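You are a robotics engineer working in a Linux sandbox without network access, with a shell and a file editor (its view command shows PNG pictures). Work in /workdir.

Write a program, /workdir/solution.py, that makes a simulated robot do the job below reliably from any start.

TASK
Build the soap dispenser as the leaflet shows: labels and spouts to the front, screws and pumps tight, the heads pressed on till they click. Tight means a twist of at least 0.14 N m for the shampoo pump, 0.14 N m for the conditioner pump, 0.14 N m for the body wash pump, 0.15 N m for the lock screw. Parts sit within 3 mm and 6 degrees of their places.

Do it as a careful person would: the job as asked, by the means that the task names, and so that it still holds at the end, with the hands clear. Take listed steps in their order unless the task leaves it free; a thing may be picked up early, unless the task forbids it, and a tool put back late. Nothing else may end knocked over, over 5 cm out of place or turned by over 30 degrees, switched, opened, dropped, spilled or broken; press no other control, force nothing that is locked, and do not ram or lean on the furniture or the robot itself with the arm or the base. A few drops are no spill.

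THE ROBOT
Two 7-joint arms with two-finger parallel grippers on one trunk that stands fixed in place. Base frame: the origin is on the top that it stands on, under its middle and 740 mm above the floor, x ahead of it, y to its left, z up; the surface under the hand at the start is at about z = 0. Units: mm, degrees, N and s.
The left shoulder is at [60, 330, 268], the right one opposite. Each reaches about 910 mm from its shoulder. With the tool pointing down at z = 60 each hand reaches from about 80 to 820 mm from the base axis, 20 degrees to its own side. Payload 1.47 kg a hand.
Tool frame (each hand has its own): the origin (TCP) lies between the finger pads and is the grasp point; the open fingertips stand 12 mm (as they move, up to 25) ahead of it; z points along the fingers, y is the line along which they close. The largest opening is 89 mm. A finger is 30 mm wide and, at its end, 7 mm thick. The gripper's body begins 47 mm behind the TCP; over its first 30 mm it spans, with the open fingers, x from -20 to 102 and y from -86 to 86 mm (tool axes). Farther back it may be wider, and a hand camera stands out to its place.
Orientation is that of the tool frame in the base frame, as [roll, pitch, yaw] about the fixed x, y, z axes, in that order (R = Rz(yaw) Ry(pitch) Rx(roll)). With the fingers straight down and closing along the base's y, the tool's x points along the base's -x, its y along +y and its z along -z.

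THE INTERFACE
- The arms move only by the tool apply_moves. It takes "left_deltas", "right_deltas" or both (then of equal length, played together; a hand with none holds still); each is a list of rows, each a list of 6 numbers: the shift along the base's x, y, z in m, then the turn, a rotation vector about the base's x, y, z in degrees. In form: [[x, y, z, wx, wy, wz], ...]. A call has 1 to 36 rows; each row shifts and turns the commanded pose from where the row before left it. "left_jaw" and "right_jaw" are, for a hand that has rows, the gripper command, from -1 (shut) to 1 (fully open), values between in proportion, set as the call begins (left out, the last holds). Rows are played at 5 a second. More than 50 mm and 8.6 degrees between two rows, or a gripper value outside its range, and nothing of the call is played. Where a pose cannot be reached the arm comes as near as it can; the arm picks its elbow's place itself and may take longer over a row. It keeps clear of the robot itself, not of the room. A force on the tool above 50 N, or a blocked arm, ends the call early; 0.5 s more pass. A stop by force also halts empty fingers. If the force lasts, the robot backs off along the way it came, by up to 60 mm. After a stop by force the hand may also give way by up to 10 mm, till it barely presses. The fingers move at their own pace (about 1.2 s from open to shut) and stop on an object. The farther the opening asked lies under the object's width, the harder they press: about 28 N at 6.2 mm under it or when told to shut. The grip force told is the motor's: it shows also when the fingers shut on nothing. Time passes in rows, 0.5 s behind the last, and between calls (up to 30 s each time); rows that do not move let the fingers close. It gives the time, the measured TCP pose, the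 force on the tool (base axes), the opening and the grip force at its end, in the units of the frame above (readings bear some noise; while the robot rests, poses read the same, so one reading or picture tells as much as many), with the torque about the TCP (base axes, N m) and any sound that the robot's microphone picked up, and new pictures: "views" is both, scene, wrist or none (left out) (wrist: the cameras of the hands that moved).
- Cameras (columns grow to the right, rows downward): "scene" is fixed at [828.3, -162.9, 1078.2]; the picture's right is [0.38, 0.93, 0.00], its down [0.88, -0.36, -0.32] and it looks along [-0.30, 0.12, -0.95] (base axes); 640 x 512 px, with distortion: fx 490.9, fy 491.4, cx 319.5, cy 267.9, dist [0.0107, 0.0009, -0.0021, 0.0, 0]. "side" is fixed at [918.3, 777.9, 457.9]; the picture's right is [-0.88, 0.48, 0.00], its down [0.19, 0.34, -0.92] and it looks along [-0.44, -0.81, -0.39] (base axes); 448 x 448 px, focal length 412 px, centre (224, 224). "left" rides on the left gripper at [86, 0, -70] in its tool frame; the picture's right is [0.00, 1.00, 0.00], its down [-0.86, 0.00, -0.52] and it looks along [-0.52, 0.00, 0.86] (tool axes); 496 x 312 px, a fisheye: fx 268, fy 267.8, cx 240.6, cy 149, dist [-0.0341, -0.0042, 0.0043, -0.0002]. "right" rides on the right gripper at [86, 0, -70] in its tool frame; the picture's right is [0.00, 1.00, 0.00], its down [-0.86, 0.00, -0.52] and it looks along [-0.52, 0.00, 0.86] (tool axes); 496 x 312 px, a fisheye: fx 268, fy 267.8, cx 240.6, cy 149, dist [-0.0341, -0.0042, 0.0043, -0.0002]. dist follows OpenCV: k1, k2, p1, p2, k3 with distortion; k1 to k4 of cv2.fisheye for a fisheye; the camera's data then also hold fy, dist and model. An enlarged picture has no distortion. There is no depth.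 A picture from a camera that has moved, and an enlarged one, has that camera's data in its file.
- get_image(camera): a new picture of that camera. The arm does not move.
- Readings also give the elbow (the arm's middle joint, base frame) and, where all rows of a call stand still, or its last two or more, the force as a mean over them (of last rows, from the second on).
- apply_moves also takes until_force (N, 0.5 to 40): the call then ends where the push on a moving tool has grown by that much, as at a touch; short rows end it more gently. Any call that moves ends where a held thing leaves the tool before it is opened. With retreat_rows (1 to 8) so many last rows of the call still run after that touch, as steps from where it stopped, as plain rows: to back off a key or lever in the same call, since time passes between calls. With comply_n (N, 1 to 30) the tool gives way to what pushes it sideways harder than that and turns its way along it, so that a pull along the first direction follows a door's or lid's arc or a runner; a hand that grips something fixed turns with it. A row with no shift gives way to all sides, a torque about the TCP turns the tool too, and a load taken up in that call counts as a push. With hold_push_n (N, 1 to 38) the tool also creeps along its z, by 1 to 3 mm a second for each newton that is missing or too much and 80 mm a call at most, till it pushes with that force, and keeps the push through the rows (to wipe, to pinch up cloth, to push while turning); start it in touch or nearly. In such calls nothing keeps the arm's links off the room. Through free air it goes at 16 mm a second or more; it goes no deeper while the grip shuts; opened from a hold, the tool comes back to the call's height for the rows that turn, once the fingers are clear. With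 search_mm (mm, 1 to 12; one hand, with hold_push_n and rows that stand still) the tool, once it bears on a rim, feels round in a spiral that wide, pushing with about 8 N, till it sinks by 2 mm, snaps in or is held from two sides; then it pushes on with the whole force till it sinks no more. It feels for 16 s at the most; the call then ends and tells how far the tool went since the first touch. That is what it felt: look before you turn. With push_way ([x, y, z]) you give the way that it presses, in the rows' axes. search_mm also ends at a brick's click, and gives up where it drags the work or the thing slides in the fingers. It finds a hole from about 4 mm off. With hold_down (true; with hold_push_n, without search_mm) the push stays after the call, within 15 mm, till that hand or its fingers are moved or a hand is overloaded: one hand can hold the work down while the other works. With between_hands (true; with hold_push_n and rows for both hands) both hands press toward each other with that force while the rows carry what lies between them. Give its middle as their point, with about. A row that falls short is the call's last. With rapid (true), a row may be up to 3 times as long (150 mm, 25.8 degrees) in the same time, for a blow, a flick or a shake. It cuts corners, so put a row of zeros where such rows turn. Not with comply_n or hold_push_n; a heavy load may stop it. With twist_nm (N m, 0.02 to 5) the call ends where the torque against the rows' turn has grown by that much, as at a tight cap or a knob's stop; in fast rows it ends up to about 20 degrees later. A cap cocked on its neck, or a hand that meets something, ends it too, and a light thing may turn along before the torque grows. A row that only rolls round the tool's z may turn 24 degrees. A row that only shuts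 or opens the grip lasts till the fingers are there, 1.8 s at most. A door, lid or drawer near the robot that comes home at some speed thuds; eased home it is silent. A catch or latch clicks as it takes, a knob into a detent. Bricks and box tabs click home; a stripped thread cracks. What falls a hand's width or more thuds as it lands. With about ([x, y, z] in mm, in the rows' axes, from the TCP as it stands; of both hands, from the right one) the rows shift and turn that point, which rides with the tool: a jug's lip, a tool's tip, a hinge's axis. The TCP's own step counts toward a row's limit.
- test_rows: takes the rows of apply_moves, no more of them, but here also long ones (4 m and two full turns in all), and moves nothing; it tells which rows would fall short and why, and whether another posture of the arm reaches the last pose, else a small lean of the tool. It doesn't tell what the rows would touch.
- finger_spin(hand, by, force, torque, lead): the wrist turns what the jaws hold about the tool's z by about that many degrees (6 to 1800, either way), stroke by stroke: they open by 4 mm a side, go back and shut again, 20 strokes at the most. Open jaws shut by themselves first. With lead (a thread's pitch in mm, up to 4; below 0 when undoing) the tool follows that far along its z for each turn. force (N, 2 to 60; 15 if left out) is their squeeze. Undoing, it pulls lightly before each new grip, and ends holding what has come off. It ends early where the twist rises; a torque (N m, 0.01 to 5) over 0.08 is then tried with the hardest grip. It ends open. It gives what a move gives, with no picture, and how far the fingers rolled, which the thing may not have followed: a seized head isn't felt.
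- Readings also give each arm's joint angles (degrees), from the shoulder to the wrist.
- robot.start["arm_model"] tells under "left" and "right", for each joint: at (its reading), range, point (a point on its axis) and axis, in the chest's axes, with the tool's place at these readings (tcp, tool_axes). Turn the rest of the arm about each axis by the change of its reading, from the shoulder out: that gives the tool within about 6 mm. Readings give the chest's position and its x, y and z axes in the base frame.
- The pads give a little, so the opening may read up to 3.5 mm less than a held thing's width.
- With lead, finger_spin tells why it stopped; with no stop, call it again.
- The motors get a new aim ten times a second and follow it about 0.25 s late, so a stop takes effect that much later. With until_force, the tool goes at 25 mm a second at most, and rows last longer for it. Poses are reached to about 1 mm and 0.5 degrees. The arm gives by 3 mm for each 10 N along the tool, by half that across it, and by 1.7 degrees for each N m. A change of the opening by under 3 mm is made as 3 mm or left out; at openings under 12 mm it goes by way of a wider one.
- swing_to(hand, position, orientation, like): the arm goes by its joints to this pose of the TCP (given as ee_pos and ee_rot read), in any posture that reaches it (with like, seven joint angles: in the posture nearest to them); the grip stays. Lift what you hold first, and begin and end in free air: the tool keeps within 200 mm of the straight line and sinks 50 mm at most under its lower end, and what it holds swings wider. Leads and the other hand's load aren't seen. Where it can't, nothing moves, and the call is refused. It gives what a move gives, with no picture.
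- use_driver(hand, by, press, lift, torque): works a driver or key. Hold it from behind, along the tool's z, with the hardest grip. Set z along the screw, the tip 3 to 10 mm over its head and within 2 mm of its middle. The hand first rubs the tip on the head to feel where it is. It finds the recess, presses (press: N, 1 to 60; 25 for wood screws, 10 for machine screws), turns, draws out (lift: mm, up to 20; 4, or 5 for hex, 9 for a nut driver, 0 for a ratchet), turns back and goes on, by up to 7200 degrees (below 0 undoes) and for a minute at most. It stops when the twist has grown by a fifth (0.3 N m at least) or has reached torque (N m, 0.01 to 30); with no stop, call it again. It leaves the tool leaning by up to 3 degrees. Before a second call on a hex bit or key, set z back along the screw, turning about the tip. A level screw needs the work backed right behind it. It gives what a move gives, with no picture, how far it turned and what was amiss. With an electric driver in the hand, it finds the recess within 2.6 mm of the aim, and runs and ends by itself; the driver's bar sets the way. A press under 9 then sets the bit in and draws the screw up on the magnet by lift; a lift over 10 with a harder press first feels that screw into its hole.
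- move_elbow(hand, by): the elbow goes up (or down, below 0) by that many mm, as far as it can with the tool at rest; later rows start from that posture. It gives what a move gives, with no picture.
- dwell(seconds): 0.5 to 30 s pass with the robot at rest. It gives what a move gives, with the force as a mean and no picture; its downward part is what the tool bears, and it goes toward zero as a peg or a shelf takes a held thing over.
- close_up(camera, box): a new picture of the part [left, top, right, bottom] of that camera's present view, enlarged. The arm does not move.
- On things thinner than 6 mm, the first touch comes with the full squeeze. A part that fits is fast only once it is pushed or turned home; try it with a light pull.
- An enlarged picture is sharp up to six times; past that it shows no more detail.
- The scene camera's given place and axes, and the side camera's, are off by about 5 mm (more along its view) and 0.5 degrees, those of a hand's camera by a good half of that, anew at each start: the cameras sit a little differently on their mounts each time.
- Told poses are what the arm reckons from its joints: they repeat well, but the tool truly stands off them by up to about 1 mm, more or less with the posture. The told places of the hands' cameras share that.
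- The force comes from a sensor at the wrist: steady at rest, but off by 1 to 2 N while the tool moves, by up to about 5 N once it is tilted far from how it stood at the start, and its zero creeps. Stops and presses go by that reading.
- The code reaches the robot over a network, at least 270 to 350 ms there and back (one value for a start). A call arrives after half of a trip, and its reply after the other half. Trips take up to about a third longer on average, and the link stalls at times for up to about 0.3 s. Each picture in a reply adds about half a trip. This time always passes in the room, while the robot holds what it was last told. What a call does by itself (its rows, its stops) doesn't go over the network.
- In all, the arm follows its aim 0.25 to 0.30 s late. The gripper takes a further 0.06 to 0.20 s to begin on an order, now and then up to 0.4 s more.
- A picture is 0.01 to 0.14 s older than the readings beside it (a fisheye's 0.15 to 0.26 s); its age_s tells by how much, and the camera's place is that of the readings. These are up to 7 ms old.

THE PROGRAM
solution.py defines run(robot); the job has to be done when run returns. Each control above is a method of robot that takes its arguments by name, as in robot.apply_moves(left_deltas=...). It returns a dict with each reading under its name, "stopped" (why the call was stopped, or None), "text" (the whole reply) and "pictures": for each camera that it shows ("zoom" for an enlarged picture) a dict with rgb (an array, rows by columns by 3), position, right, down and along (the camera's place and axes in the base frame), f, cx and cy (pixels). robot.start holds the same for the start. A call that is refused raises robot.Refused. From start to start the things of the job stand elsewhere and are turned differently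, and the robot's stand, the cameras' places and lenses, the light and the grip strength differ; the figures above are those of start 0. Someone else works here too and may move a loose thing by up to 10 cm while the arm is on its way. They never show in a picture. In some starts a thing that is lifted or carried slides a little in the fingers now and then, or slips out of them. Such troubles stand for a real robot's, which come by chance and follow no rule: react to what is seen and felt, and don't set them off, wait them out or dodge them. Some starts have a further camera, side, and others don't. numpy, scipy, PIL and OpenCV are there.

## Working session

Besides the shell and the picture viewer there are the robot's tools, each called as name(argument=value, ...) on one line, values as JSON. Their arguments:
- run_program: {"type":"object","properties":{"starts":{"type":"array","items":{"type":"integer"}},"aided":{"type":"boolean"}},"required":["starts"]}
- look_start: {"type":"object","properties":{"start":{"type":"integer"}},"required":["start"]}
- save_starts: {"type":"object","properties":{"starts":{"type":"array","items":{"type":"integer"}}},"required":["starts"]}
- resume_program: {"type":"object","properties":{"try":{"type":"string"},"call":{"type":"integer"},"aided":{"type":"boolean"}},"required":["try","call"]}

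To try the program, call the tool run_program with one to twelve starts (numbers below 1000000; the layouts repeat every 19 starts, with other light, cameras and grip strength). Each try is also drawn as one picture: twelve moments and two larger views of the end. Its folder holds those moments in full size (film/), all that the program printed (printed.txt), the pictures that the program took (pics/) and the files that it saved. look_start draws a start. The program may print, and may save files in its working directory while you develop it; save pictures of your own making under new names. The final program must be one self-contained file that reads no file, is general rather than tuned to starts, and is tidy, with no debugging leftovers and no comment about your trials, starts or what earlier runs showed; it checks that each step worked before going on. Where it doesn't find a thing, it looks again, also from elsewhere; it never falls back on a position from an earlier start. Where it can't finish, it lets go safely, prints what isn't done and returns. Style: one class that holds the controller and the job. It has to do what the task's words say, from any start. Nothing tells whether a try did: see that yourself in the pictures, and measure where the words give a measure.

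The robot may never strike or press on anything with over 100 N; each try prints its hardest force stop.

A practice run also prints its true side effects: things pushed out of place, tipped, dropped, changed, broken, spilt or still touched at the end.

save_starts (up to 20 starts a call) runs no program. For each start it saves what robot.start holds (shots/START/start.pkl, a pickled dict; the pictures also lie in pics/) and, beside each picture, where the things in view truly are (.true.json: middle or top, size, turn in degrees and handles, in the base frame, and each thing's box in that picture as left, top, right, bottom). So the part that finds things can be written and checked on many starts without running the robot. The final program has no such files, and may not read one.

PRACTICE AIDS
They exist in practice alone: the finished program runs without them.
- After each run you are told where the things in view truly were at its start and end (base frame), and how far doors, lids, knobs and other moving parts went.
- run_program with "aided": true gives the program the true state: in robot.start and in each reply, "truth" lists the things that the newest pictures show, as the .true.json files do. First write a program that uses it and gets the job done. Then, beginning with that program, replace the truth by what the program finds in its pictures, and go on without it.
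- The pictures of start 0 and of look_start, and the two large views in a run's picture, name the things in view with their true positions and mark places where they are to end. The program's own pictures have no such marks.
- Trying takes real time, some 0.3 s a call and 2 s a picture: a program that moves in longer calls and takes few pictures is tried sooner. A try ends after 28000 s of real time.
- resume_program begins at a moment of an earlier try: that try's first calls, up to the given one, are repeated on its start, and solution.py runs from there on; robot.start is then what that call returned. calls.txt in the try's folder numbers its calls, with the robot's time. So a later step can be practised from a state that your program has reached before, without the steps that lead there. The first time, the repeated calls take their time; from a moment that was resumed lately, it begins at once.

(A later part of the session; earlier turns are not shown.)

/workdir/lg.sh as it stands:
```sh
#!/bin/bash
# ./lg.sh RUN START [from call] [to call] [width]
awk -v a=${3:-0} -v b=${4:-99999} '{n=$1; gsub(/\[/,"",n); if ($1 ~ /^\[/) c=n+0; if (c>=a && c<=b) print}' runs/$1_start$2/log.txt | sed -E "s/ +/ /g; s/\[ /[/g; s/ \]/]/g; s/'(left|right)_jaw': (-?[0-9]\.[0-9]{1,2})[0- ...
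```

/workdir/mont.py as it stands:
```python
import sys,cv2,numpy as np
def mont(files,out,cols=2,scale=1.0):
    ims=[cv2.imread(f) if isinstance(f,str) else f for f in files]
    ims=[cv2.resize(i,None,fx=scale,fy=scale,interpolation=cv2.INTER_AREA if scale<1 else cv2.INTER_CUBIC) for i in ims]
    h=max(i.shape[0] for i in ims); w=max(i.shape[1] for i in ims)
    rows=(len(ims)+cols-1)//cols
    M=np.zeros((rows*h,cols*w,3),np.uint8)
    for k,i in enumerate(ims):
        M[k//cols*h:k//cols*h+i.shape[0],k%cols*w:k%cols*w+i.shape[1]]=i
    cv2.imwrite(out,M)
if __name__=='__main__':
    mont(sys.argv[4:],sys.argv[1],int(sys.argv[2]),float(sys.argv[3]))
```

```bash
cd /workdir && ./lg.sh 012 3 26 999 250 | cut -c1-250
```

```text
26 r 20 {jaw 0.34} t121 [385.1 -218.4 136.] y91 l0.5 F [-0.1 0.2 -0.1] T [-0.04 -0.03 -0.01] gap 60.1 0.0 J [-6, -18, 24, 150, 11, 47, -80] 
27 fit18 FLASK [387.18 -220.14 4. 90.14 0.] d [-1.15 -0.92 0. 0. 0. -0.48] score 0.84 2.1s
28 r 2 t123 [386.5 -221.1 113.2] y90 l0.1 F [-0.1 0.3 -0.2] T [-0.04 -0.02 0.] gap 60.1 0.0 J [-6, -15, 26, 152, 9, 42, -78] 
29 r 7 {'until_force': 6} t126 [386.8 -220.9 91.7] y90 l0.1 F [0. 0.2 -0.2] T [-0.04 0. 0.] gap 60.1 0.0 J [-7, -11, 26, 153, 8, 37, -77] 
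30 r 3 {jaw -1.0} t128 [386.9 -220.9 91.8] y90 l0.1 F [-0.1 0.4 0.2] T [-0.04 -0.03 -0.01] gap 46.0 27.4 J [-7, -11, 26, 153, 8, 37, -77] 
31 TRUE shampoo flask [387.0, -220.0, 86.0] 90.0 tilt 0
31 r 7 t130 [387. -221.2 111.3] y90 l0.1 F [0. 0.4 -0.6] T [-0.07 -0.01 0.] gap 46.0 27.6 J [-6, -14, 25, 152, 9, 41, -78] 
32 TRUE shampoo flask [385.0, 79.0, 117.0] 9.0 tilt 0
32 r 16 t134 [383.7 78.8 142.3] y9 l0.4 F [0.2 0.4 -0.6] T [-0.07 0.02 0.] gap 46.0 27.0 J [10, 21, 46, 112, -18, 55, 56] 
33 TRUE shampoo flask [385.0, 79.0, 118.0] 9.0 tilt 0
33 fit19 ? [383.82 78.61 121.59 8.85 0.48] d [-0.22 -0.26 0.02 0.03 0.19 -0.01] score 0.79 0.5s
33 fit20 ? [384.54 78.64 122.71 8.9 0.84] d [0.49 -0.35 1.14 0.06 0.58 0.03] score 0.85 2.6s
34 fit21 STAND [449.6 69.34 0.76 8.69 0.] d [0.1 -0.76 0.76 0. 0. -0.06] score 0.86 4.9s
35 TRUE shampoo flask [386.0, 80.0, 88.0] 8.0 tilt 0
35 r 5 t139 [384.7 80.1 112.4] y8 l0.4 F [-0.2 0.2 -0.5] T [-0.03 -0.04 0.] gap 46.0 27.5 J [12, 24, 43, 113, -22, 51, 58] 
36 TRUE shampoo flask [385.0, 80.0, 79.0] 8.0 tilt 0
36 r 12 {'until_force': 4.0} t141 [384.1 80.1 103.6] y8 l0.4 F [-0.6 0. 0.1] T [-0.03 0.01 0.02] gap 46.0 27.2 J [13, 25, 43, 114, -22, 50, 59] stopped in row 8 ( 
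36 short orange flask 5.7
37 TRUE shampoo flask [385.0, 80.0, 73.0] 9.0 tilt 0
37 r 3 {jaw 0.25} t143 [384.9 79.9 103.7] y8 l0.4 F [-0.2 0.2 -0.1] T [-0.03 -0.03 0.] gap 56.4 0.1 J [13, 25, 42, 114, -22, 50, 59] 
38 r 5 t145 [384.5 80. 148.2] y8 l0.4 F [-0.4 0.1 -0.4] T [-0.01 -0.07 0.] gap 56.4 0.0 J [11, 20, 45, 112, -18, 55, 56] 
39 fit22 FLASK [385.55 80.02 12.48 7.88 0.43] d [1.56 0.42 -3.58 0.39 0.42 -0.5] score 0.82 0.3s
40 r 20 t151 [330.1 -541.5 331.1] y-38 l0.4 F [0.1 0. -0.1] T [0. 0.02 0.] gap 56.4 0.1 J [-27, -27, -9, 125, -4, 82, 4] 
41 r 3 t152 [330.1 -539.1 329.9] y-38 l0.1 F [0. 0.3 0.1] T [-0.05 0. 0.] gap 56.4 0.0 J [-27, -27, -8, 126, -4, 81, 4] 
41 CHECKPOINT flask
41 plan orange pump left 0.23 300
42 l move_elbow {'by': 100} t154 [330.1 538.9 328.9] y38 l0.1 F [0.2 -0.9 -0.4] T [0.14 0.03 0.] gap 88.8 0.0 J [-25, -27, -10, 126, -5, 81, 5] 
43 l 16 {jaw 0.05} t159 [380. 311.1 190.2] y-60 l0.1 F [0.1 -1. -0.6] T [0.14 0. 0.] gap 46.4 0.0 J [8, -27, -5, 149, -2, 58, -54] 
44 fit23 PUMP [379.22 310.31 11. -60. 0.] d [0.13 -1.45 0. 0. 0. 0.] score 0.66 0.2s
45 l 2 t161 [379.6 310. 167.5] y-60 l0.1 F [-0.3 -1.2 -0.8] T [0.19 -0.06 0.] gap 46.4 0.0 J [8, -25, -5, 152, -2, 54, -54] 
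46 l 7 {'until_force': 6} t164 [379.8 310. 145.8] y-60 l0.1 F [0.1 -0.9 -0.5] T [0.13 0.01 0.] gap 46.4 0.1 J [8, -23, -5, 154, -2, 49, -54] 
47 l 3 {jaw -1.0} t166 [379.8 310. 145.7] y-60 l0.1 F [0.6 -0.6 -0.3] T [0.09 0.04 0.] gap 32.8 27.8 J [8, -23, -5, 154, -2, 49, -54] 
48 TRUE shampoo pump [379.0, 311.0, 100.0] 89.0 tilt 0
48 l 7 t168 [379.2 310.1 165.4] y-60 l0.1 F [0.1 -0.9 -0.7] T [0.14 0. -0.02] gap 32.8 28.3 J [8, -25, -5, 152, -3, 53, -54] 
49 TRUE shampoo pump [379.0, 311.0, 200.0] 89.0 tilt 0
49 l 5 t170 [379.7 310.4 265.4] y-60 l0.1 F [0.3 -1.1 -0.7] T [0.16 0.04 -0.02] gap 32.8 27.5 J [9, -31, -4, 139, -2, 72, -54] 
50 TRUE shampoo pump [383.0, 80.0, 247.0] 93.0 tilt 0
50 l 11 t173 [384.1 79.9 311.7] y-52 l0.4 F [0.2 -1.1 -0.8] T [0.16 0.03 -0.01] gap 32.8 28.0 J [17, -14, 18, 118, 5, 76, -19] 
51 TRUE shampoo pump [383.0, 81.0, 247.0] 93.0 tilt 0
51 fit24 ? [383.92 79.7 289.69 -52.04 1.05] d [-0.4 -0.2 0.02 0.02 -0.72 0.] score 0.82 0.2s
51 fit25 ? [382.25 81.69 287.7 -52.05 1.] d [-3. -0.29 -1.95 -0.02 1.25 0.] score 0.86 0.4s
52 fit26 FLASK [386.15 77.16 15.38 8.38 0.27] d [1.74 -2.52 -0.69 -0. 0. 0.] score 0.68 0.4s
53 TRUE shampoo pump [385.0, 79.0, 214.0] 93.0 tilt 0
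53 l 5 t177 [386.2 78. 278.9] y-52 l0.3 F [0.1 -1. -0.2] T [0.15 0.01 -0.01] gap 32.8 28.1 J [17, -13, 19, 122, 4, 71, -18] 
54 TRUE shampoo pump [385.0, 79.0, 160.0] 93.0 tilt 0
54 l 36 {'until_force': 4.0} t186 [386.6 77.6 224.8] y-52 l0.4 F [0.2 -0.4 -0.3] T [0.06 0.02 -0.01] gap 32.8 28.0 J [17, -11, 19, 128, 4, 62, -17] 
55 TRUE shampoo pump [385.0, 79.0, 105.0] 93.0 tilt 0
55 l 36 {'until_force': 4.0} t194 [386.8 77.8 170.3] y-52 l0.4 F [0. -0.9 -0.3] T [0.14 -0.02 -0.01] gap 32.8 28.0 J [17, -7, 20, 134, 3, 53, -16] 
56 TRUE shampoo pump [385.0, 79.0, 104.0] 93.0 tilt 0
56 l 3 {'until_force': 4.0} t195 [386.7 77.6 168.3] y-52 l0.3 F [-0.1 -0.8 -0.6] T [0.11 -0.02 -0.01] gap 32.8 28.1 J [17, -7, 20, 134, 3, 52, -16] 
56 short orange pump -2.0
56 CHECKPOINT pump over
57 TRUE shampoo pump [386.0, 79.0, 100.0] 93.0 tilt 1
57 l 13 {'until_force': 5} t197 [387.2 77.2 165.4] y-52 l0.4 F [-0.1 -0.3 0.5] T [0.07 0.03 -0.01] gap 32.8 27.9 J [17, -6, 20, 134, 3, 52, -16] stopped in row 5 ( 
57 CHECKPOINT pump on
58 TRUE shampoo pump [385.0, 80.0, 96.0] -89.0 tilt 0
58 l finger_spin {'by': 180, 'lead': 3.0, 'force': 15, 'torque': 0.22} t215 [388.4 78. 164.4] y-52 l0.6 F [0.3 -0.8 -0.4] T [0.12 0.05 -0.01] gap 49.7 0.0 J [18, -6, 19, 134, 2, 52, -16] {'fingers rolled': 180.0, 'strokes': 3}
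58 TEXT fingers rolled: 180.0 / strokes: 3
60 TRUE shampoo pump [385.0, 80.0, 95.0] 91.0 tilt 0
60 l finger_spin {'by': 180, 'lead': 3.0, 'force': 15, 'torque': 0.22} t235 [387.2 78.7 163.7] y-51 l1.0 F [0.2 -0.5 0.] T [0.08 0.03 -0.02] gap 48.8 0.0 J [18, -6, 19, 134, 2, 52, -15] {'fingers rolled': 180.0, 'strokes': 3}
60 TEXT fingers rolled: 180.0 / strokes: 3
62 TRUE shampoo pump [385.0, 80.0, 89.0] 91.0 tilt 0
62 l finger_spin {'by': 720, 'lead': 3.0, 'force': 15, 'torque': 0.22} t290 [385.1 77.4 160.] y-52 l0.8 F [0.5 -0.3 0.1] T [0.06 0.07 -0.02] gap 48.8 0.1 J [20, -6, 18, 135, 1, 51, -15] {'fingers rolled': 720.0, 'strokes': 6}
62 TEXT fingers rolled: 720.0 / strokes: 6
63 CHECKPOINT pump tight
64 l 3 {jaw -0.03} t292 [385.1 77.4 160.] y-52 l0.8 F [0.4 -0.4 -0.1] T [0.07 0.05 -0.02] gap 42.8 0.0 J [20, -6, 18, 135, 1, 51, -15] 
65 l 5 t294 [385.2 77.6 204.9] y-52 l0.8 F [0.4 -0.6 -0.5] T [0.09 0.05 -0.02] gap 42.8 0.1 J [20, -10, 18, 131, 2, 59, -16] 
66 fit27 PUMP [386.52 79.68 19.34 -51.95 0.64] d [-0.59 0.92 -6.61 -0. 0. 0.] score 0.87 0.3s
66 plan orange head left 0.6 0
67 l 13 {jaw -0.19} t299 [456.9 345.3 77.9] y-1 l0.5 F [0.2 -0.6 -0.3] T [0.11 0.01 -0.02] gap 35.6 0.1 J [-1, 2, -1, 143, -1, 36, -3] 
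68 fit28 HEAD [454.48 344.76 4. -1. 0.] d [-1.52 -0.63 0. 0. 0. 0.44] score 0.91 0.5s
69 l 2 t302 [454.8 344.5 54.6] y-1 l0.1 F [0.4 -0.6 0.1] T [0.1 0.04 -0.02] gap 35.6 0.1 J [-1, 5, -1, 144, 0, 31, -4] 
70 TRUE drip grid [537.0, 269.0, 15.0] 89.0 tilt 0
70 TRUE body wash pump [378.0, 255.0, 80.0] 89.0 tilt 0
70 TRUE conditioner pump [380.0, 367.0, 80.0] 89.0 tilt 0
70 l 7 {'until_force': 6} t304 [454. 344.8 33.8] y-1 l0.1 F [-0.3 -1. 3.3] T [0.15 0.17 -0.02] gap 35.6 0.0 J [-1, 8, -1, 145, 0, 27, -4] 
71 TRUE shampoo pump head [472.0, 344.0, 13.0] 89.0 tilt 0
71 l 3 {jaw -1.0} t306 [453.8 344.8 33.7] y-1 l0.2 F [-0.7 -0.8 3.3] T [0.13 0.13 0.] gap 22.0 28.3 J [-1, 8, -1, 145, 0, 27, -4] 
72 TRUE drip grid [537.0, 269.0, 16.0] 89.0 tilt 0
72 TRUE body wash pump [378.0, 255.0, 81.0] 89.0 tilt 0
72 TRUE conditioner pump [380.0, 367.0, 81.0] 89.0 tilt 0
72 TRUE shampoo pump head [472.0, 344.0, 32.0] 89.0 tilt 0
72 l 6 t308 [454.4 344.8 52.8] y-1 l0.1 F [0.3 -0.5 -0.5] T [0.08 0.03 -0.01] gap 22.0 27.7 J [-1, 5, -1, 144, 0, 31, -4] 
73 TRUE shampoo pump head [388.0, 62.0, 200.0] 9.0 tilt 0
73 l 15 t312 [385.7 79.7 221.2] y-81 l0.3 F [0.4 -0.8 -0.1] T [0.13 0.04 -0.01] gap 22.0 27.9 J [22, -11, 14, 129, 3, 62, -46] 
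74 fit29 ? [385.64 78.64 198.58 -80.92 1.52] d [0.95 -0.12 -0.09 0.04 -1.48 0.36] score 0.89 0.2s
74 fit30 ? [385.99 76.3 199.84 -80.67 3.77] d [3.31 -0.13 1.17 0.09 -3.74 0.6] score 0.91 0.4s
75 fit31 PUMP [386.11 79.86 18.82 -51.95 0.64] d [-0.39 -0.21 -0.51 -0. 0. -0.] score 0.81 0.3s
76 TRUE shampoo pump head [389.0, 63.0, 169.0] 9.0 tilt 1
76 l 5 t316 [386.7 80.3 190.4] y-82 l1.5 F [0.5 -0.8 -0.1] T [0.13 0.06 -0.01] gap 22.0 28.0 J [22, -8, 15, 132, 1, 57, -45] 
77 TRUE shampoo pump head [390.0, 63.0, 167.0] 9.0 tilt 1
77 l 6 {'until_force': 4.0} t318 [387.2 80.1 188.2] y-82 l1.5 F [-0.2 -0.3 0.2] T [0.08 0. -0.02] gap 22.0 27.4 J [22, -8, 15, 132, 1, 57, -45] stopped in row 6 ( 
77 short orange head 2.2
77 CHECKPOINT head over
78 TRUE shampoo pump head [390.0, 62.0, 167.0] 9.0 tilt 1
78 l 13 {'until_force': 5} t320 [387.7 79.7 188.1] y-82 l1.5 F [0.3 -0.6 0.4] T [0.11 0.06 -0.01] gap 22.0 27.8 J [22, -8, 15, 132, 1, 57, -45] stopped in row 4 ( 
80 l 13 {'until_force': 10} t322 [387.5 79.9 188.2] y-82 l1.5 F [0.4 -0.7 0.6] T [0.14 0.08 -0.01] gap 22.0 28.4 J [22, -8, 15, 132, 1, 57, -45] stopped in row 6 ( 
82 TRUE shampoo flask [385.0, 79.0, 73.0] 9.0 tilt 0
82 TRUE shampoo pump [385.0, 79.0, 89.0] 92.0 tilt 0
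82 TRUE shampoo pump head [393.0, 61.0, 167.0] 9.0 tilt 1
82 l 13 {'until_force': 20} t326 [390.3 78.2 187.7] y-82 l1.2 F [-0.2 -0.2 0.9] T [0.07 -0.01 -0.01] gap 22.0 28.1 J [22, -8, 15, 132, 1, 56, -45] stopped in row 10 
84 TRUE shampoo flask [386.0, 79.0, 73.0] 9.0 tilt 1
84 TRUE shampoo pump [387.0, 79.0, 89.0] 92.0 tilt 1
84 TRUE shampoo pump head [396.0, 58.0, 162.0] 11.0 tilt 15
84 l 13 {'until_force': 30} t330 [393. 75.2 184.2] y-82 l1.1 F [-2.8 1. 21.7] T [0.13 0.25 -0.02] gap 22.0 27.9 J [22, -7, 15, 132, 1, 55, -45] 
86 TRUE shampoo flask [385.0, 79.0, 73.0] 9.0 tilt 0
86 TRUE shampoo pump [385.0, 79.0, 89.0] 92.0 tilt 0
86 TRUE shampoo pump head [466.0, -65.0, 9.0] -145.0 tilt 180
86 l 3 {jaw -0.28} t333 [393.1 75.5 183.8] y-82 l1.0 F [0.2 -0.9 -0.2] T [0.14 0.02 -0.02] gap 32.0 0.1 J [22, -7, 15, 132, 1, 54, -45] {'heard': 'thud'}
87 l 5 t335 [389.7 77.9 216.3] y-82 l1.2 F [0.3 -0.8 -0.1] T [0.14 0.03 -0.02] gap 32.0 0.1 J [22, -10, 15, 129, 2, 61, -46] 
88 l 3 t336 [393.2 75.9 228.8] y-82 l1.0 F [0.3 -0.5 -0.2] T [0.08 0.03 -0.02] gap 32.0 0.1 J [22, -10, 15, 127, 2, 62, -46] 
89 fit32 HEAD [394.18 76.06 161.95 -81.03 1.34] d [-1.49 0.91 6.51 -0. 0. 0.45] score 0.43 0.4s
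89 CHECKPOINT head
```

```bash
cd /workdir && ls runs/012_start3 runs/012_start3/film | head -80; cat runs/012_start3/printed.txt | tail -20; cat shots/3/*scene*.true.json 2>/dev/null | head -c 300; ls shots/3 shots/3/pics
```

```text
runs/012_start3:
calls.txt
ck_41.pkl
ck_56.pkl
ck_57.pkl
ck_63.pkl
ck_77.pkl
ck_89.pkl
film
film.png
fit000.jpg
fit001.jpg
fit002.jpg
fit003.jpg
fit004.jpg
fit005.jpg
fit006.jpg
fit007.jpg
fit008.jpg
fit009.jpg
fit010.jpg
fit011.jpg
fit012.jpg
fit013.jpg
fit014.jpg
fit015.jpg
fit016.jpg
fit017.jpg
fit018.jpg
fit019.jpg
fit020.jpg
fit021.jpg
fit022.jpg
fit023.jpg
fit024.jpg
fit025.jpg
fit026.jpg
fit027.jpg
fit028.jpg
fit029.jpg
fit030.jpg
fit031.jpg
fit032.jpg
fits.pkl
log.txt
pics
printed.txt
solution.py

runs/012_start3/film:
00_0s.png
01_14s.png
02_40s.png
03_77s.png
04_102s.png
05_128s.png
06_143s.png
07_159s.png
08_177s.png
09_235s.png
10_306s.png
11_337s.png
shots/3:
pics
start.pkl

shots/3/pics:
000_left.json
000_left.png
000_left.true.json
000_right.json
000_right.png
000_right.true.json
000_scene.json
000_scene.png
000_scene.true.json
000_side.json
000_side.png
000_side.true.json
```

```bash
cd /workdir && ./lg.sh 012 21 25 999 200 | grep -v "CHECKPOINT" | sed -E 's/ T \[[^]]*\]//; s/ J \[[^]]*\]?//' | cut -c1-170
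```

```text
25 r 28 t100 [329.9 -540.3 328.7] y-38 l0.3 F [-0.2 0. 0.5] gap 88.8 0.0 
25 plan pan right 1.17 180
26 r 13 {jaw -0.62} t135 [554.7 -318. 79.] y-88 l0.2 F [-0.2 -0.3 0.3] gap 17.2 0.2 
27 r 3 {jaw -0.62} t136 [553.2 -318. 81.1] y-87 l0.4 F [-0.4 -0.3 0.3] gap 17.2 0.0 
28 fit18 PAN [572.48 -317.69 4. -87.46 0.] d [0.99 0.12 0. 0. 0. 0.03] score 0.85 0.5s
29 r 2 t138 [555. -318.3 57.6] y-87 l0.2 F [-0.2 -0.1 0.4] gap 17.2 0.1 
30 r 7 {'until_force': 6} t141 [554. -318.6 35.7] y-87 l0.3 F [-0.2 -0.3 0.2] gap 17.2 0.2 
31 r 3 {jaw -1.0} t143 [554. -318.7 35.7] y-87 l0.3 F [-0.1 -0.2 0.2] gap 2.9 24.9 
32 TRUE drip pan [573.0, -318.0, 31.0] 92.0 tilt 0
32 r 6 t145 [554.6 -318.8 55.6] y-87 l0.3 F [0. 0. 0.] gap 2.9 25.0 
33 TRUE drip pan [501.0, -36.0, 54.0] -159.0 tilt 0
33 r 18 t150 [508.3 -52.4 78.9] y21 l0.2 F [0.1 -0.4 0.4] gap 2.9 25.0 
34 fit19 ? [508.06 -52.43 56.66 21.27 0.02] d [-0.04 -0.06 0.03 0.11 -0.15 -0.12] score 0.86 0.3s
34 fit20 ? [508.14 -52.56 57.29 21.33 0.26] d [-0.01 -0.21 0.66 -0.04 0.08 -0.06] score 0.87 0.7s
35 fit21 STAND [487.56 -2.53 0.57 21.7 0.] d [-0.01 0.38 0.57 0. 0. 0.11] score 0.92 1.2s
36 TRUE drip pan [500.0, -35.0, 25.0] -158.0 tilt 0
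36 r 5 t155 [506.8 -51.7 49.9] y22 l0.3 F [-0.3 -0.5 0.] gap 2.9 24.6 
37 TRUE drip pan [500.0, -35.0, 17.0] -158.0 tilt 0
37 r 8 {'until_force': 4.0} t158 [507.6 -51.4 41.6] y22 l0.3 F [0.2 -0.7 1.1] gap 2.9 25.2 stopped in row 8 ( 
37 short pan -0.1
38 r 3 {jaw -0.71} t160 [507.7 -51.3 41.6] y22 l0.3 F [0.2 -0.3 0.5] gap 12.7 0.0 
39 r 5 t161 [507.2 -51.7 87.] y22 l0.3 F [-0.4 -0.4 0.5] gap 12.7 0.1 
40 fit22 PAN [500.68 -34.32 11.26 21.56 0.27] d [0.05 -0.08 1.17 -0.27 -0.17 -0.12] score 0.91 0.4s
40 plan grid left 1.27 0
41 r move_elbow {'by': 100} t164 [507.3 -51.7 86.9] y22 l0.3 F [-0.3 -0.3 0.9] gap 12.7 0.0 
42 r 18 t169 [329.7 -540.7 330.6] y-38 l0.3 F [-0.1 -0.2 0.7] gap 12.7 0.1 
43 l move_elbow {'by': 100} t171 [329.6 539.7 329.5] y38 l0.2 F [-0.3 0.3 -0.2] gap 88.8 0.1 
44 l 20 {jaw -0.50} t177 [535.9 269.4 83.7] y-89 l0.2 F [-0.1 0.3 -0.2] gap 22.0 0.0 
45 fit23 GRID [537.71 269.73 4. 91.15 0.] d [0.89 -1.02 0. 0. 0. -0.2] score 0.69 0.5s
46 l 2 t179 [538.2 269. 60.5] y-89 l0.3 F [-0.1 -0.1 -0.1] gap 22.0 0.1 
47 l 7 {'until_force': 6} t181 [537.9 269.8 38.6] y-89 l0.3 F [0.1 0. -0.1] gap 22.0 0.2 
48 TRUE drip grid [538.0, 270.0, 16.0] 91.0 tilt 0
48 l 3 {jaw -1.0} t183 [537.9 269.9 38.5] y-89 l0.3 F [-0.1 -0.1 -0.2] gap 8.1 27.8 
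49 TRUE drip grid [538.0, 270.0, 35.0] 91.0 tilt 0
49 l 6 t186 [538.1 269.8 58.] y-89 l0.3 F [0. 0. -1.5] gap 8.1 28.3 
50 TRUE drip grid [500.0, -34.0, 70.0] -159.0 tilt 0
50 l 20 t191 [500.3 -34.2 93.2] y21 l0.4 F [0. -0.4 -1.6] gap 8.1 27.7 
51 TRUE drip grid [500.0, -34.0, 71.0] -159.0 tilt 0
51 fit24 ? [501.05 -34.61 70.82 -158.71 0.5] d [-0.24 0.17 0.04 0.04 -0.37 -0.14] score 0.77 0.2s
51 fit25 ? [501.35 -34.41 71.93 -158.83 0.46] d [-0.6 0.1 1.15 0.01 -0.01 -0.27] score 0.92 0.3s
52 TRUE drip grid [500.0, -34.0, 70.0] -159.0 tilt 0
52 fit26 STAND [488.89 -2.83 0.2 21.32 0.] d [1.12 -0.77 -0.37 0. 0. -0.38] score 0.76 0.8s
53 TRUE drip grid [500.0, -35.0, 38.0] -158.0 tilt 1
53 l 5 t195 [500.5 -35. 61.] y22 l0.3 F [-0.2 0. -1.2] gap 8.1 27.8 
54 TRUE drip grid [501.0, -35.0, 25.0] -158.0 tilt 0
54 l 12 {'until_force': 4.0} t198 [501.2 -35.3 48.3] y22 l0.3 F [-0.6 0.2 0.2] gap 8.1 28.1 stopped in row 12 
54 short grid 1.3
55 TRUE drip grid [501.0, -35.0, 26.0] -158.0 tilt 0
55 l 3 {jaw -0.59} t200 [501.3 -35.3 48.3] y22 l0.2 F [-0.1 0. 0.1] gap 18.5 0.0 
56 l 5 t202 [501.3 -35.2 93.2] y22 l0.2 F [-0.1 -0.3 -0.3] gap 18.5 0.1 
57 fit27 GRID [501.97 -34.88 15.38 -158.53 0.32] d [-0.34 -0.03 0.25 -0. -0.01 -0.16] score 0.90 0.3s
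57 plan orange flask right 0.37 0
58 l 20 t208 [329.9 539.4 330.2] y38 l0.2 F [0.1 0.1 0.] gap 18.5 0.1 
59 r 20 {jaw 0.34} t214 [398.1 -239.4 137.1] y93 l0.4 F [-0.3 -0.1 1.] gap 60.1 0.0 
60 fit28 FLASK [399.35 -240.68 4. 93.42 0.] d [-1.99 -0.06 0. 0. 0. 0.51] score 0.79 0.3s
61 r 2 t216 [399.3 -240.6 113.1] y94 l0.1 F [0.1 -0.6 0.7] gap 60.1 0.0 
62 r 7 {'until_force': 6} t218 [400. -240.7 91.3] y93 l0.1 F [-0.2 -0.2 1.] gap 60.1 0.1 
63 TRUE shampoo flask [400.0, -240.0, 67.0] 93.0 tilt 0
63 r 3 {jaw -1.0} t220 [400.1 -240.7 91.4] y93 l0.1 F [0. -0.2 1.2] gap 46.0 27.0 
64 TRUE shampoo flask [400.0, -240.0, 87.0] 93.0 tilt 0
64 r 7 t223 [399.6 -241. 111.1] y93 l0.1 F [-0.3 -0.6 0.] gap 46.0 26.6 
65 TRUE shampoo flask [425.0, -7.0, 117.0] 21.0 tilt 0
65 r 15 t227 [423.8 -7.1 141.9] y22 l0.1 F [0. -0.3 0.4] gap 46.0 27.3 
66 fit29 ? [423.33 -7.54 121.29 21.63 0.15] d [-0.17 -0.13 0.02 -0.03 0.07 0.03] score 0.67 0.2s
66 fit30 ? [424.34 -7.27 122.85 21.54 0.74] d [0.87 -0.26 1.58 0.24 0.82 -0.06] score 0.88 0.6s
67 fit31 STAND [488.09 -3.36 0.46 21.54 0.] d [-0.93 -0.2 0.26 0. 0. 0.22] score 0.86 0.9s
68 TRUE shampoo flask [424.0, -8.0, 85.0] 21.0 tilt 1
68 r 5 t231 [422.1 -8. 109.6] y22 l0.6 F [-0.2 -0.2 0.1] gap 46.0 27.3 
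69 TRUE shampoo flask [423.0, -7.0, 81.0] 21.0 tilt 1
69 r 12 {'until_force': 4.0} t233 [422.3 -7.8 104.9] y22 l0.6 F [-0.2 -0.2 0.2] gap 46.0 27.3 stopped in row 6 ( 
69 short orange flask 8.9
70 TRUE shampoo flask [417.0, -10.0, 76.0] 22.0 tilt 8
70 r 3 {jaw 0.25} t235 [422.3 -7.8 104.9] y22 l0.6 F [-0.2 -0.2 0.7] gap 56.4 0.1 
71 r 5 t237 [422. -7.2 150.5] y22 l0.6 F [-0.4 -0.2 0.8] gap 56.4 0.0 
72 fit32 FLASK [424.72 -8.67 21.18 21.83 0.32] d [1.12 -1.71 2.25 0. -0.01 0.38] score 0.55 0.4s
72 plan green flask right 1.22 0
73 r 15 {jaw 0.34} t242 [406.3 -408. 137.3] y92 l0.2 F [0.1 -0.3 0.9] gap 60.5 0.0 
74 fit33 FLASK [406.87 -410.45 4. 91.96 0.] d [-2.18 -0.11 0. 0. 0. 0.08] score 0.84 0.4s
75 r 2 t244 [407.8 -410.6 113.6] y92 l0.1 F [-0.5 -0.3 1.1] gap 60.5 0.0 
76 r 7 {'until_force': 6} t247 [407.4 -410.5 90.9] y92 l0.2 F [-0.1 -0.3 1.2] gap 60.5 0.0 
77 TRUE conditioner flask [408.0, -410.0, 67.0] 92.0 tilt 0
77 r 3 {jaw -1.0} t249 [407.5 -410.6 91.] y92 l0.2 F [-0.2 -0.2 0.8] gap 46.0 27.4 
78 TRUE conditioner flask [408.0, -410.0, 87.0] 92.0 tilt 0
78 r 7 t251 [407.6 -410.5 111.5] y92 l0.2 F [0.1 -0.4 0.1] gap 46.0 27.3 
79 TRUE conditioner flask [483.0, 15.0, 118.0] 21.0 tilt 0
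79 r 20 t256 [482.1 15.1 142.3] y21 l0.3 F [-0.3 -0.1 0.5] gap 46.0 27.5 
80 fit34 ? [481.43 14.62 121.55 21.48 0.39] d [-0.34 -0.13 0.03 0.05 -0.07 0.08] score 0.57 0.1s
80 fit35 ? [481.71 14.46 122.56 21.26 0.45] d [-0.13 -0.37 1.03 0.23 0.43 -0.14] score 0.89 0.3s
81 fit36 STAND [487.84 -3.5 0.61 21.56 0.] d [-0.29 -0.04 0.15 0. 0. 0.02] score 0.94 0.6s
82 TRUE conditioner flask [482.0, 16.0, 87.0] 22.0 tilt 0
82 r 5 t260 [480.6 15.9 111.1] y22 l0.6 F [0.2 -0.3 0.7] gap 46.0 27.9 
83 TRUE conditioner flask [481.0, 16.0, 79.0] 22.0 tilt 0
83 r 12 {'until_force': 4.0} t263 [480.4 15.9 103.2] y22 l0.6 F [-0.1 -0.2 1.6] gap 46.0 27.7 stopped in row 8 ( 
83 short green flask 6.5
84 TRUE conditioner flask [474.0, 13.0, 75.0] 22.0 tilt 8
84 r 3 {jaw 0.25} t264 [480.4 15.8 103.1] y22 l0.6 F [-0.1 -0.2 1.2] gap 56.4 0.1 
85 r 5 t266 [480. 16. 148.3] y22 l0.6 F [0. -0.4 0.7] gap 56.4 0.1 
86 fit37 FLASK [480.92 14.99 18.16 21.96 0.43] d [0.47 -0.03 1.48 0.72 -0.49 0.3] score 0.59 0.3s
86 plan blue flask right 0.75 0
87 r 13 {jaw 0.34} t271 [403.6 -323.7 137.3] y93 l0.2 F [-0.1 -0.1 1.] gap 60.5 0.1 
88 fit38 FLASK [403.21 -325.69 4. 91.9 0.] d [-2.19 -0.17 0. 0. 0. -1.58] score 0.84 0.3s
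89 r 2 t273 [403.6 -324.9 113.4] y92 l0.3 F [0.1 -0.3 1.1] gap 60.5 0.1 
90 r 7 {'until_force': 6} t275 [404.3 -325.2 91.2] y92 l0.2 F [0.1 0.1 0.8] gap 60.5 0.1 
91 TRUE body wash flask [404.0, -325.0, 67.0] 92.0 tilt 0
91 r 3 {jaw -1.0} t277 [404.4 -325.2 91.2] y92 l0.2 F [0.1 0.1 0.9] gap 46.0 27.4 
92 TRUE body wash flask [404.0, -325.0, 87.0] 92.0 tilt 0
92 r 7 t280 [404.1 -325.2 111.1] y92 l0.2 F [0. -0.1 0.6] gap 46.0 27.8 
93 TRUE body wash flask [539.0, 38.0, 115.0] 22.0 tilt 0
93 r 18 t284 [538.8 38.5 142.5] y22 l0.4 F [-0.2 0. 0.5] gap 46.0 27.1 
94 TRUE body wash flask [539.0, 39.0, 115.0] 22.0 tilt 0
94 fit39 ? [538.78 38.31 122.12 21.76 0.46] d [0.18 -0.25 -0.01 0.03 -0.01 -0.] score 0.75 0.2s
94 fit40 ? [538.49 38.25 120.38 21.8 0.97] d [-0.12 -0.21 -1.76 0.22 1.12 0.03] score 0.88 0.3s
95 fit41 STAND [486.79 -3.46 0.56 21.36 0.] d [-0.96 0.42 -0.05 0. 0. -0.2] score 0.80 1.2s
96 TRUE body wash flask [538.0, 38.0, 85.0] 21.0 tilt 1
96 r 5 t289 [537.5 38.3 113.] y21 l1.1 F [0.1 -0.2 0.5] gap 46.0 27.5 
97 TRUE body wash flask [538.0, 38.0, 79.0] 21.0 tilt 1
97 r 12 {'until_force': 4.0} t291 [537.5 38.6 106.6] y21 l1.1 F [-0.4 -0.2 1.2] gap 46.0 27.7 stopped in row 7 ( 
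97 short blue flask 7.1
98 TRUE body wash flask [531.0, 36.0, 75.0] 22.0 tilt 8
98 r 3 {jaw 0.25} t293 [537.5 38.6 106.6] y21 l1.1 F [-0.1 -0.1 0.8] gap 56.4 0.0 
99 r 5 t295 [537.2 38. 151.5] y21 l1.1 F [0.3 -0.2 1.] gap 56.4 0.1 
100 fit42 FLASK [537.89 38.15 17.41 22.07 0.7] d [-0.07 -0.14 0.12 0.56 -0.54 0.94] score 0.57 0.3s
100 plan yoke right inf 180
100 Traceback (most recent call last):
 File "solution.py", line 985, in run
 try: f(robot)
 ~^^^^^^^
 File "solution.py", line 1048, in run
 b.mount('yoke',both(shift(0,POCKET_Y,POST_TOP)),20); b.checkpoint('yoke')
 ~~~~~~~^^^^^^^^^^^^^^^^^^^^^^^^^^^^^^^^^^^^^^^^^^^^
 File "solution.py", line 912, in mount
 hand, hold, seat = self.plan(name, [stand @ seat for seat in seats])
 ~~~~~~~~~^^^^^^^^^^^^^^^^^^^^^^^^^^^^^^^^^^^^^^^^
 File "solution.py", line 867, in plan
 raise Failed(f"no grip for the {name}")
<run_path>.Failed: no grip for the yoke
```

```bash
cd /workdir && cat > lq.sh <<'EOF'
#!/bin/bash
# short log
./lg.sh $1 $2 ${3:-0} ${4:-99999} 400 | grep -v "CHECKPOINT" | sed -E "s/ T \[[^]]*\]//; s/ J \[[^]]*\]//; s/'until_force'/uf/; s/ [0-9.]+s$//; s/stopped in row/STOP/" | cut -c1-${5:-170}
EOF
chmod +x lq.sh; ./lq.sh 012 28 36 90 | grep -v "^[0-9]* [lr] 3 {jaw"
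```

```text
36 TRUE drip pan [577.0, 62.0, 23.0] -27.0 tilt 1
36 r 5 t156 [585.5 78.1 47.9] y-27 l0.7 F [0.2 0. 0.] gap 2.8 24.9 
37 TRUE drip pan [577.0, 62.0, 18.0] -27.0 tilt 0
37 r 8 {uf: 4.0} t158 [585.6 78.5 42.5] y-27 l0.4 F [-0.3 -0.5 0.1] gap 2.8 25.3 STOP 8 ( 
37 short pan 1.1
38 TRUE drip pan [577.0, 62.0, 17.0] -27.0 tilt 0
39 r 5 t162 [585.9 78.6 87.6] y-27 l0.4 F [0.2 0.4 -0.2] gap 12.8 0.0 
40 fit22 PAN [576.93 62.22 9.73 152.73 0.54] d [0.1 -0.3 -1.3 -0.01 0.09 -0.02] score 0.84
40 plan grid left 1.35 180
41 r 22 t169 [329.4 -540.9 330.5] y-38 l0.3 F [0.4 0.1 0.] gap 12.8 0.2 
42 l move_elbow {'by': 100} t171 [329.7 539.7 330.8] y38 l0.1 F [-0.3 -0.2 -0.1] gap 88.8 0.1 
43 l 20 {jaw -0.50} t177 [598. 314.5 82.9] y-88 l0.2 F [-0.1 -0.1 0.1] gap 22.4 0.0 
44 fit23 GRID [596.12 314.69 4. -87.24 0.] d [0.07 -2.61 0. 0. 0. 0.4] score 0.90
45 l 2 t180 [596.1 314.4 60.9] y-87 l0.2 F [-0.2 -0.1 -0.1] gap 22.4 0.0 
46 l 7 {uf: 6} t182 [596.9 314. 38.8] y-87 l0.2 F [-0.4 -0.1 0.1] gap 22.4 0.1 
47 TRUE drip grid [596.0, 315.0, 16.0] 93.0 tilt 0
48 TRUE drip grid [596.0, 314.0, 35.0] 93.0 tilt 0
48 l 6 t186 [596.4 314. 58.6] y-87 l0.2 F [-0.4 0.3 -1.3] gap 8.0 27.9 
49 TRUE drip grid [577.0, 63.0, 71.0] 152.0 tilt 0
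49 l 12 t190 [576.6 62.4 93.9] y-28 l0.4 F [-0.5 -0.2 -0.9] gap 8.0 27.6 
50 fit24 ? [576.79 62.45 71.63 -27.39 0.99] d [0.23 -0.04 -0.01 0.01 1.39 0.07] score 0.56
50 fit25 ? [583.34 59.02 81.91 -27.44 14.61] d [7.69 -0.08 10.22 -0.03 -14.21 -0.01] score 0.53
51 fit26 STAND [560.02 30.53 -0.67 153.13 0.] d [-0.28 1.24 -0.93 0. 0. 0.58] score 0.66
52 TRUE drip grid [575.0, 61.0, 38.0] 153.0 tilt 1
52 l 5 t195 [574.6 61.5 61.1] y-27 l1.1 F [-0.1 0.3 -1.] gap 8.0 28.2 
53 TRUE drip grid [575.0, 61.0, 36.0] 153.0 tilt 0
53 l 12 {uf: 4.0} t197 [575.1 61.3 59.1] y-27 l0.5 F [-0.5 0.3 -0.2] gap 8.0 28.1 STOP 5 ( 
53 short grid 11.9
54 TRUE drip grid [577.0, 64.0, 35.0] 153.0 tilt 14
55 TRUE drip grid [578.0, 64.0, 35.0] 152.0 tilt 18
55 l 5 t200 [574.8 60.9 104.2] y-27 l1.1 F [0. 0. 0.1] gap 18.4 0.0 
56 fit27 GRID [575.25 59.92 23.87 -27.99 1.26] d [0.53 -1.18 -0.9 -0.09 0.37 -1.07] score 0.62
56 plan orange flask right 1.58 0
57 l 18 t206 [329.5 540.2 330.2] y38 l0.2 F [-0.4 0.1 -0.1] gap 18.4 0.1 
58 r move_elbow {'by': 100} t208 [329.7 -540.6 330.3] y-38 l0.3 F [0.1 0.2 0.] gap 12.8 0.1 
59 r 14 {jaw 0.34} t212 [452.5 -182.3 137.] y-89 l0.1 F [0.1 -0.1 0.4] gap 60.4 0.0 
60 fit28 FLASK [453.31 -183.75 4. 91.63 0.] d [-1.28 -0.46 0. 0. 0. 1.12] score 0.88
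61 r 2 t215 [453.6 -184.5 113.3] y-89 l0.1 F [0.3 0. 0.] gap 60.4 0.3 
62 r 7 {uf: 6} t217 [453.6 -184.8 91.4] y-89 l0.1 F [0.2 0.3 0.2] gap 60.4 0.1 
63 TRUE shampoo flask [453.0, -184.0, 67.0] 92.0 tilt 0
64 TRUE shampoo flask [453.0, -184.0, 87.0] 92.0 tilt 0
64 r 7 t222 [453.3 -184.6 111.5] y-89 l0.1 F [0.5 0. -0.3] gap 46.4 27.1 
65 TRUE shampoo flask [606.0, -16.0, 116.0] 153.0 tilt 0
65 r 14 t225 [606.7 -16.1 141.] y-27 l0.0 F [0.5 0.2 -0.6] gap 46.4 26.7 
66 fit29 ? [607.06 -16.07 120.29 152.72 0.37] d [-0.38 -0.05 0.03 -0.02 0.38 0.03] score 0.74
66 fit30 ? [605.83 -15.6 120.52 152.73 0.45] d [0.92 0.11 0.26 0.25 0.4 0.04] score 0.84
67 fit31 STAND [560.24 33.15 0.05 152.59 0.] d [0.99 -2.44 0.72 0. 0. -0.54] score 0.75
68 TRUE shampoo flask [608.0, -14.0, 86.0] 153.0 tilt 0
68 r 5 t230 [608.1 -14. 110.9] y-27 l0.6 F [0.2 0.2 -0.4] gap 46.0 27.1 
69 TRUE shampoo flask [608.0, -14.0, 79.0] 153.0 tilt 0
69 r 12 {uf: 4.0} t233 [607.9 -14.3 103.9] y-27 l0.5 F [-0.1 0.1 0.3] gap 46.0 27.1 STOP 8 ( 
69 short orange flask 7.0
70 TRUE shampoo flask [606.0, -17.0, 78.0] 153.0 tilt 3
71 TRUE shampoo flask [607.0, -14.0, 73.0] 153.0 tilt 0
71 r 5 t236 [608.3 -14.2 149.] y-27 l0.5 F [0.3 0.2 0.1] gap 56.4 0.1 
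72 fit32 FLASK [607.03 -13.93 13.15 153.09 0.63] d [-0.12 0.13 -3.46 0.15 -0.62 0.45] score 0.77
72 plan green flask right 0.77 0
73 r 14 {jaw 0.34} t241 [456.6 -352.3 135.8] y269 l0.1 F [0.1 -0.1 0.1] gap 60.4 0.1 
74 fit33 FLASK [458.84 -353.34 4. 91.57 0.] d [-1.67 -1.32 0. 0. 0. 2.73] score 0.87
75 r 2 t244 [459.8 -353.6 113.9] y-88 l0.3 F [0.3 0.7 0.2] gap 60.4 0.0 
76 r 7 {uf: 6} t246 [459.1 -353.8 91.5] y-88 l0.3 F [0.2 0.3 -0.2] gap 60.4 0.0 
78 TRUE conditioner flask [459.0, -354.0, 87.0] 92.0 tilt 0
78 r 7 t250 [459.1 -353.7 111.6] y-88 l0.3 F [0.3 0. -0.3] gap 46.0 27.4 
79 TRUE conditioner flask [552.0, 15.0, 117.0] 153.0 tilt 0
79 r 18 t255 [551.4 15.4 142.] y-28 l0.1 F [0.1 -0.1 -0.2] gap 46.0 26.9 
80 fit34 ? [551.15 16.03 121.81 152.55 0.3] d [0.12 -0.02 0.02 -0.11 0.22 -0.01] score 0.92
80 fit35 ? [551.35 15.98 121.81 152.53 0.52] d [-0.08 -0.07 0.03 -0.2 0.43 -0.03] score 0.93
81 fit36 STAND [560.59 31.82 0.08 153.15 0.] d [-0.92 1.02 0.03 0. 0. 0.56] score 0.82
82 TRUE conditioner flask [552.0, 13.0, 86.0] 153.0 tilt 0
82 r 5 t259 [551.6 13.3 111.2] y-27 l0.4 F [0.4 0. -0.3] gap 46.0 27.4 
83 TRUE conditioner flask [553.0, 13.0, 79.0] 153.0 tilt 0
83 r 12 {uf: 4.0} t262 [552.1 13.2 103.9] y-27 l0.3 F [0.2 -0.2 0.5] gap 46.0 27.6 STOP 8 ( 
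83 short green flask 6.7
84 TRUE conditioner flask [522.0, 28.0, 50.0] 154.0 tilt 72
85 r 5 t266 [552.1 13.3 148.8] y-27 l0.3 F [0.3 0.1 0.1] gap 56.4 0.1 
86 fit37 FLASK [552.79 11.91 14.73 153.8 0.69] d [-1.52 0.99 -1.63 0.01 0.76 0.72] score 0.40
86 plan blue flask right 1.22 0
87 r 12 {jaw 0.34} t270 [454.9 -267.7 137.1] y270 l0.2 F [0.2 0. 0.1] gap 60.4 0.0 
88 fit38 FLASK [455.95 -268.31 4. 91.29 0.] d [-1.13 -0.74 0. 0. 0. 1.93] score 0.84
89 r 2 t272 [456.6 -268.7 113.3] y-89 l0.1 F [0.2 -0.1 0.1] gap 60.4 0.1 
90 r 7 {uf: 6} t275 [456.5 -268.7 90.9] y-89 l0.1 F [0.3 -0.3 0.3] gap 60.4 0.2 
```

```bash
cd /workdir && ./lq.sh 012 25 25 90 | tail -12; ./lq.sh 012 26 44 90 | head -22; ./lq.sh 012 27 25 200 | grep "short\|TRUE.*flask\|plan" | tail -32;  ./lq.sh 012 5 25 200 | grep "short\|plan"
```

```text
 try: f(robot)
 ~^^^^^^^
 File "solution.py", line 1044, in run
 b.mount('pan',both(shift(0,PAN_Y,PLATE)),3.3); b.checkpoint('pan')
 ~~~~~~~^^^^^^^^^^^^^^^^^^^^^^^^^^^^^^^^^^^^^^
 File "solution.py", line 916, in mount
 self.take(hand, name, hold)
 ~~~~~~~~~^^^^^^^^^^^^^^^^^^
 File "solution.py", line 879, in take
 raise Failed("touched")
<run_path>.Failed: touched

44 fit23 GRID [547.97 261.01 4. -94.02 0.] d [0.91 -0.97 0. 0. 0. 0.08] score 0.82
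45 l 2 t176 [548.1 260.8 61.] y266 l0.3 F [0.6 -0.2 -0.4] gap 22.1 0.0 
46 l 7 {uf: 6} t178 [547.7 260.8 38.4] y266 l0.3 F [0.4 -0.3 -0.1] gap 22.1 0.0 
47 l 3 {jaw -1.0} t180 [547.7 260.9 38.5] y266 l0.3 F [0.7 0. 0.] gap 8.1 28.1 
48 TRUE drip grid [547.0, 261.0, 16.0] 86.0 tilt 0
48 l 6 t182 [548. 261. 58.5] y266 l0.3 F [0.6 -0.4 -0.3] gap 0.0 22.5 STOP 6 ( 
48 TEXT STOP 6 (left hand): the held thing left the tool; the commanded pose is now the measured one
48 Traceback (most recent call last):
 File "solution.py", line 985, in run
 try: f(robot)
 ~^^^^^^^
 File "solution.py", line 1045, in run
 b.mount('grid',both(shift(0,PAN_Y,PLATE+PAN_FLOOR)),10); b.checkpoint('grid')
 ~~~~~~~^^^^^^^^^^^^^^^^^^^^^^^^^^^^^^^^^^^^^^^^^^^^^^^^
 File "solution.py", line 916, in mount
 self.take(hand, name, hold)
 ~~~~~~~~~^^^^^^^^^^^^^^^^^^
 File "solution.py", line 883, in take
 self.reach(hand, shift(z=20) @ goal, step=5)
 ~~~~~~~~~~^^^^^^^^^^^^^^^^^^^^^^^^^^^^^^^^^^
 File "solution.py", line 662, in reach
 raise Failed(f"the {hand} hand was stopped: {self.state['stopped']}")
27 plan pan right 1.39 180
38 short pan 0.8
41 plan grid left 1.39 180
54 short grid 1.3
57 plan orange flask right 1.6 0
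64 TRUE shampoo flask [383.0, -190.0, 87.0] 89.0 tilt 0
65 TRUE shampoo flask [526.0, 3.0, 118.0] 144.0 tilt 0
68 TRUE shampoo flask [523.0, 1.0, 84.0] 145.0 tilt 1
69 TRUE shampoo flask [523.0, 2.0, 79.0] 145.0 tilt 1
69 short orange flask 8.2
70 TRUE shampoo flask [528.0, -2.0, 76.0] 145.0 tilt 8
72 plan green flask right 0.88 0
77 TRUE conditioner flask [378.0, -360.0, 67.0] 89.0 tilt 0
78 TRUE conditioner flask [378.0, -360.0, 87.0] 89.0 tilt 0
79 TRUE conditioner flask [472.0, 38.0, 118.0] 144.0 tilt 0
82 TRUE conditioner flask [469.0, 42.0, 85.0] 144.0 tilt 1
83 TRUE conditioner flask [469.0, 42.0, 83.0] 144.0 tilt 1
83 short green flask 11.2
84 TRUE conditioner flask [475.0, 34.0, 80.0] 145.0 tilt 10
85 TRUE shampoo flask [525.0, 1.0, 74.0] 146.0 tilt 3
85 TRUE conditioner flask [481.0, 32.0, 76.0] 146.0 tilt 14
86 plan blue flask right 1.27 0
92 TRUE body wash flask [381.0, -275.0, 87.0] 89.0 tilt 0
93 TRUE body wash flask [418.0, 77.0, 118.0] 145.0 tilt 0
96 TRUE body wash flask [421.0, 74.0, 84.0] 144.0 tilt 1
97 TRUE body wash flask [422.0, 74.0, 79.0] 144.0 tilt 1
97 short blue flask 8.7
98 TRUE body wash flask [439.0, 62.0, 76.0] 145.0 tilt 21
100 plan yoke right inf 0
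 hand, hold, seat = self.plan(name, [stand @ seat for seat in seats])
 File "solution.py", line 867, in plan
26 plan pan right 1.12 180
37 short pan 2.2
40 plan grid left 1.49 180
53 short grid 11.9
56 plan orange flask right 1.8 0
69 short orange flask 6.6
72 plan green flask right 0.74 0
84 short green flask 6.5
87 plan blue flask right 1.31 0
98 short blue flask 6.9
101 plan yoke right inf 0
 hand, hold, seat = self.plan(name, [stand @ seat for seat in seats])
 File "solution.py", line 867, in plan
```

```bash
cd /workdir && ls runs/012_start21/pics | head -60; python3 mont.py /tmp/m.png 3 1 runs/012_start21/fit0{30,31,32,35,36,37}.jpg
```

```text
000_left.json
000_left.png
000_right.json
000_right.png
000_scene.json
000_scene.png
000_side.json
000_side.png
006_zoom.json
006_zoom.png
007_zoom.json
007_zoom.png
008_zoom.json
008_zoom.png
011_zoom.json
011_zoom.png
013_zoom.json
013_zoom.png
016_zoom.json
016_zoom.png
018_zoom.json
018_zoom.png
022_right.json
022_right.png
025_zoom.json
025_zoom.png
028_right.json
028_right.png
030_zoom.json
030_zoom.png
038_zoom.json
038_zoom.png
045_zoom.json
045_zoom.png
046_zoom.json
046_zoom.png
053_zoom.json
053_zoom.png
059_zoom.json
059_zoom.png
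067_zoom.json
067_zoom.png
068_zoom.json
068_zoom.png
074_zoom.json
074_zoom.png
078_zoom.json
078_zoom.png
085_zoom.json
085_zoom.png
086_zoom.json
086_zoom.png
091_zoom.json
091_zoom.png
094_zoom.json
094_zoom.png
101_zoom.json
101_zoom.png
102_zoom.json
102_zoom.png
```

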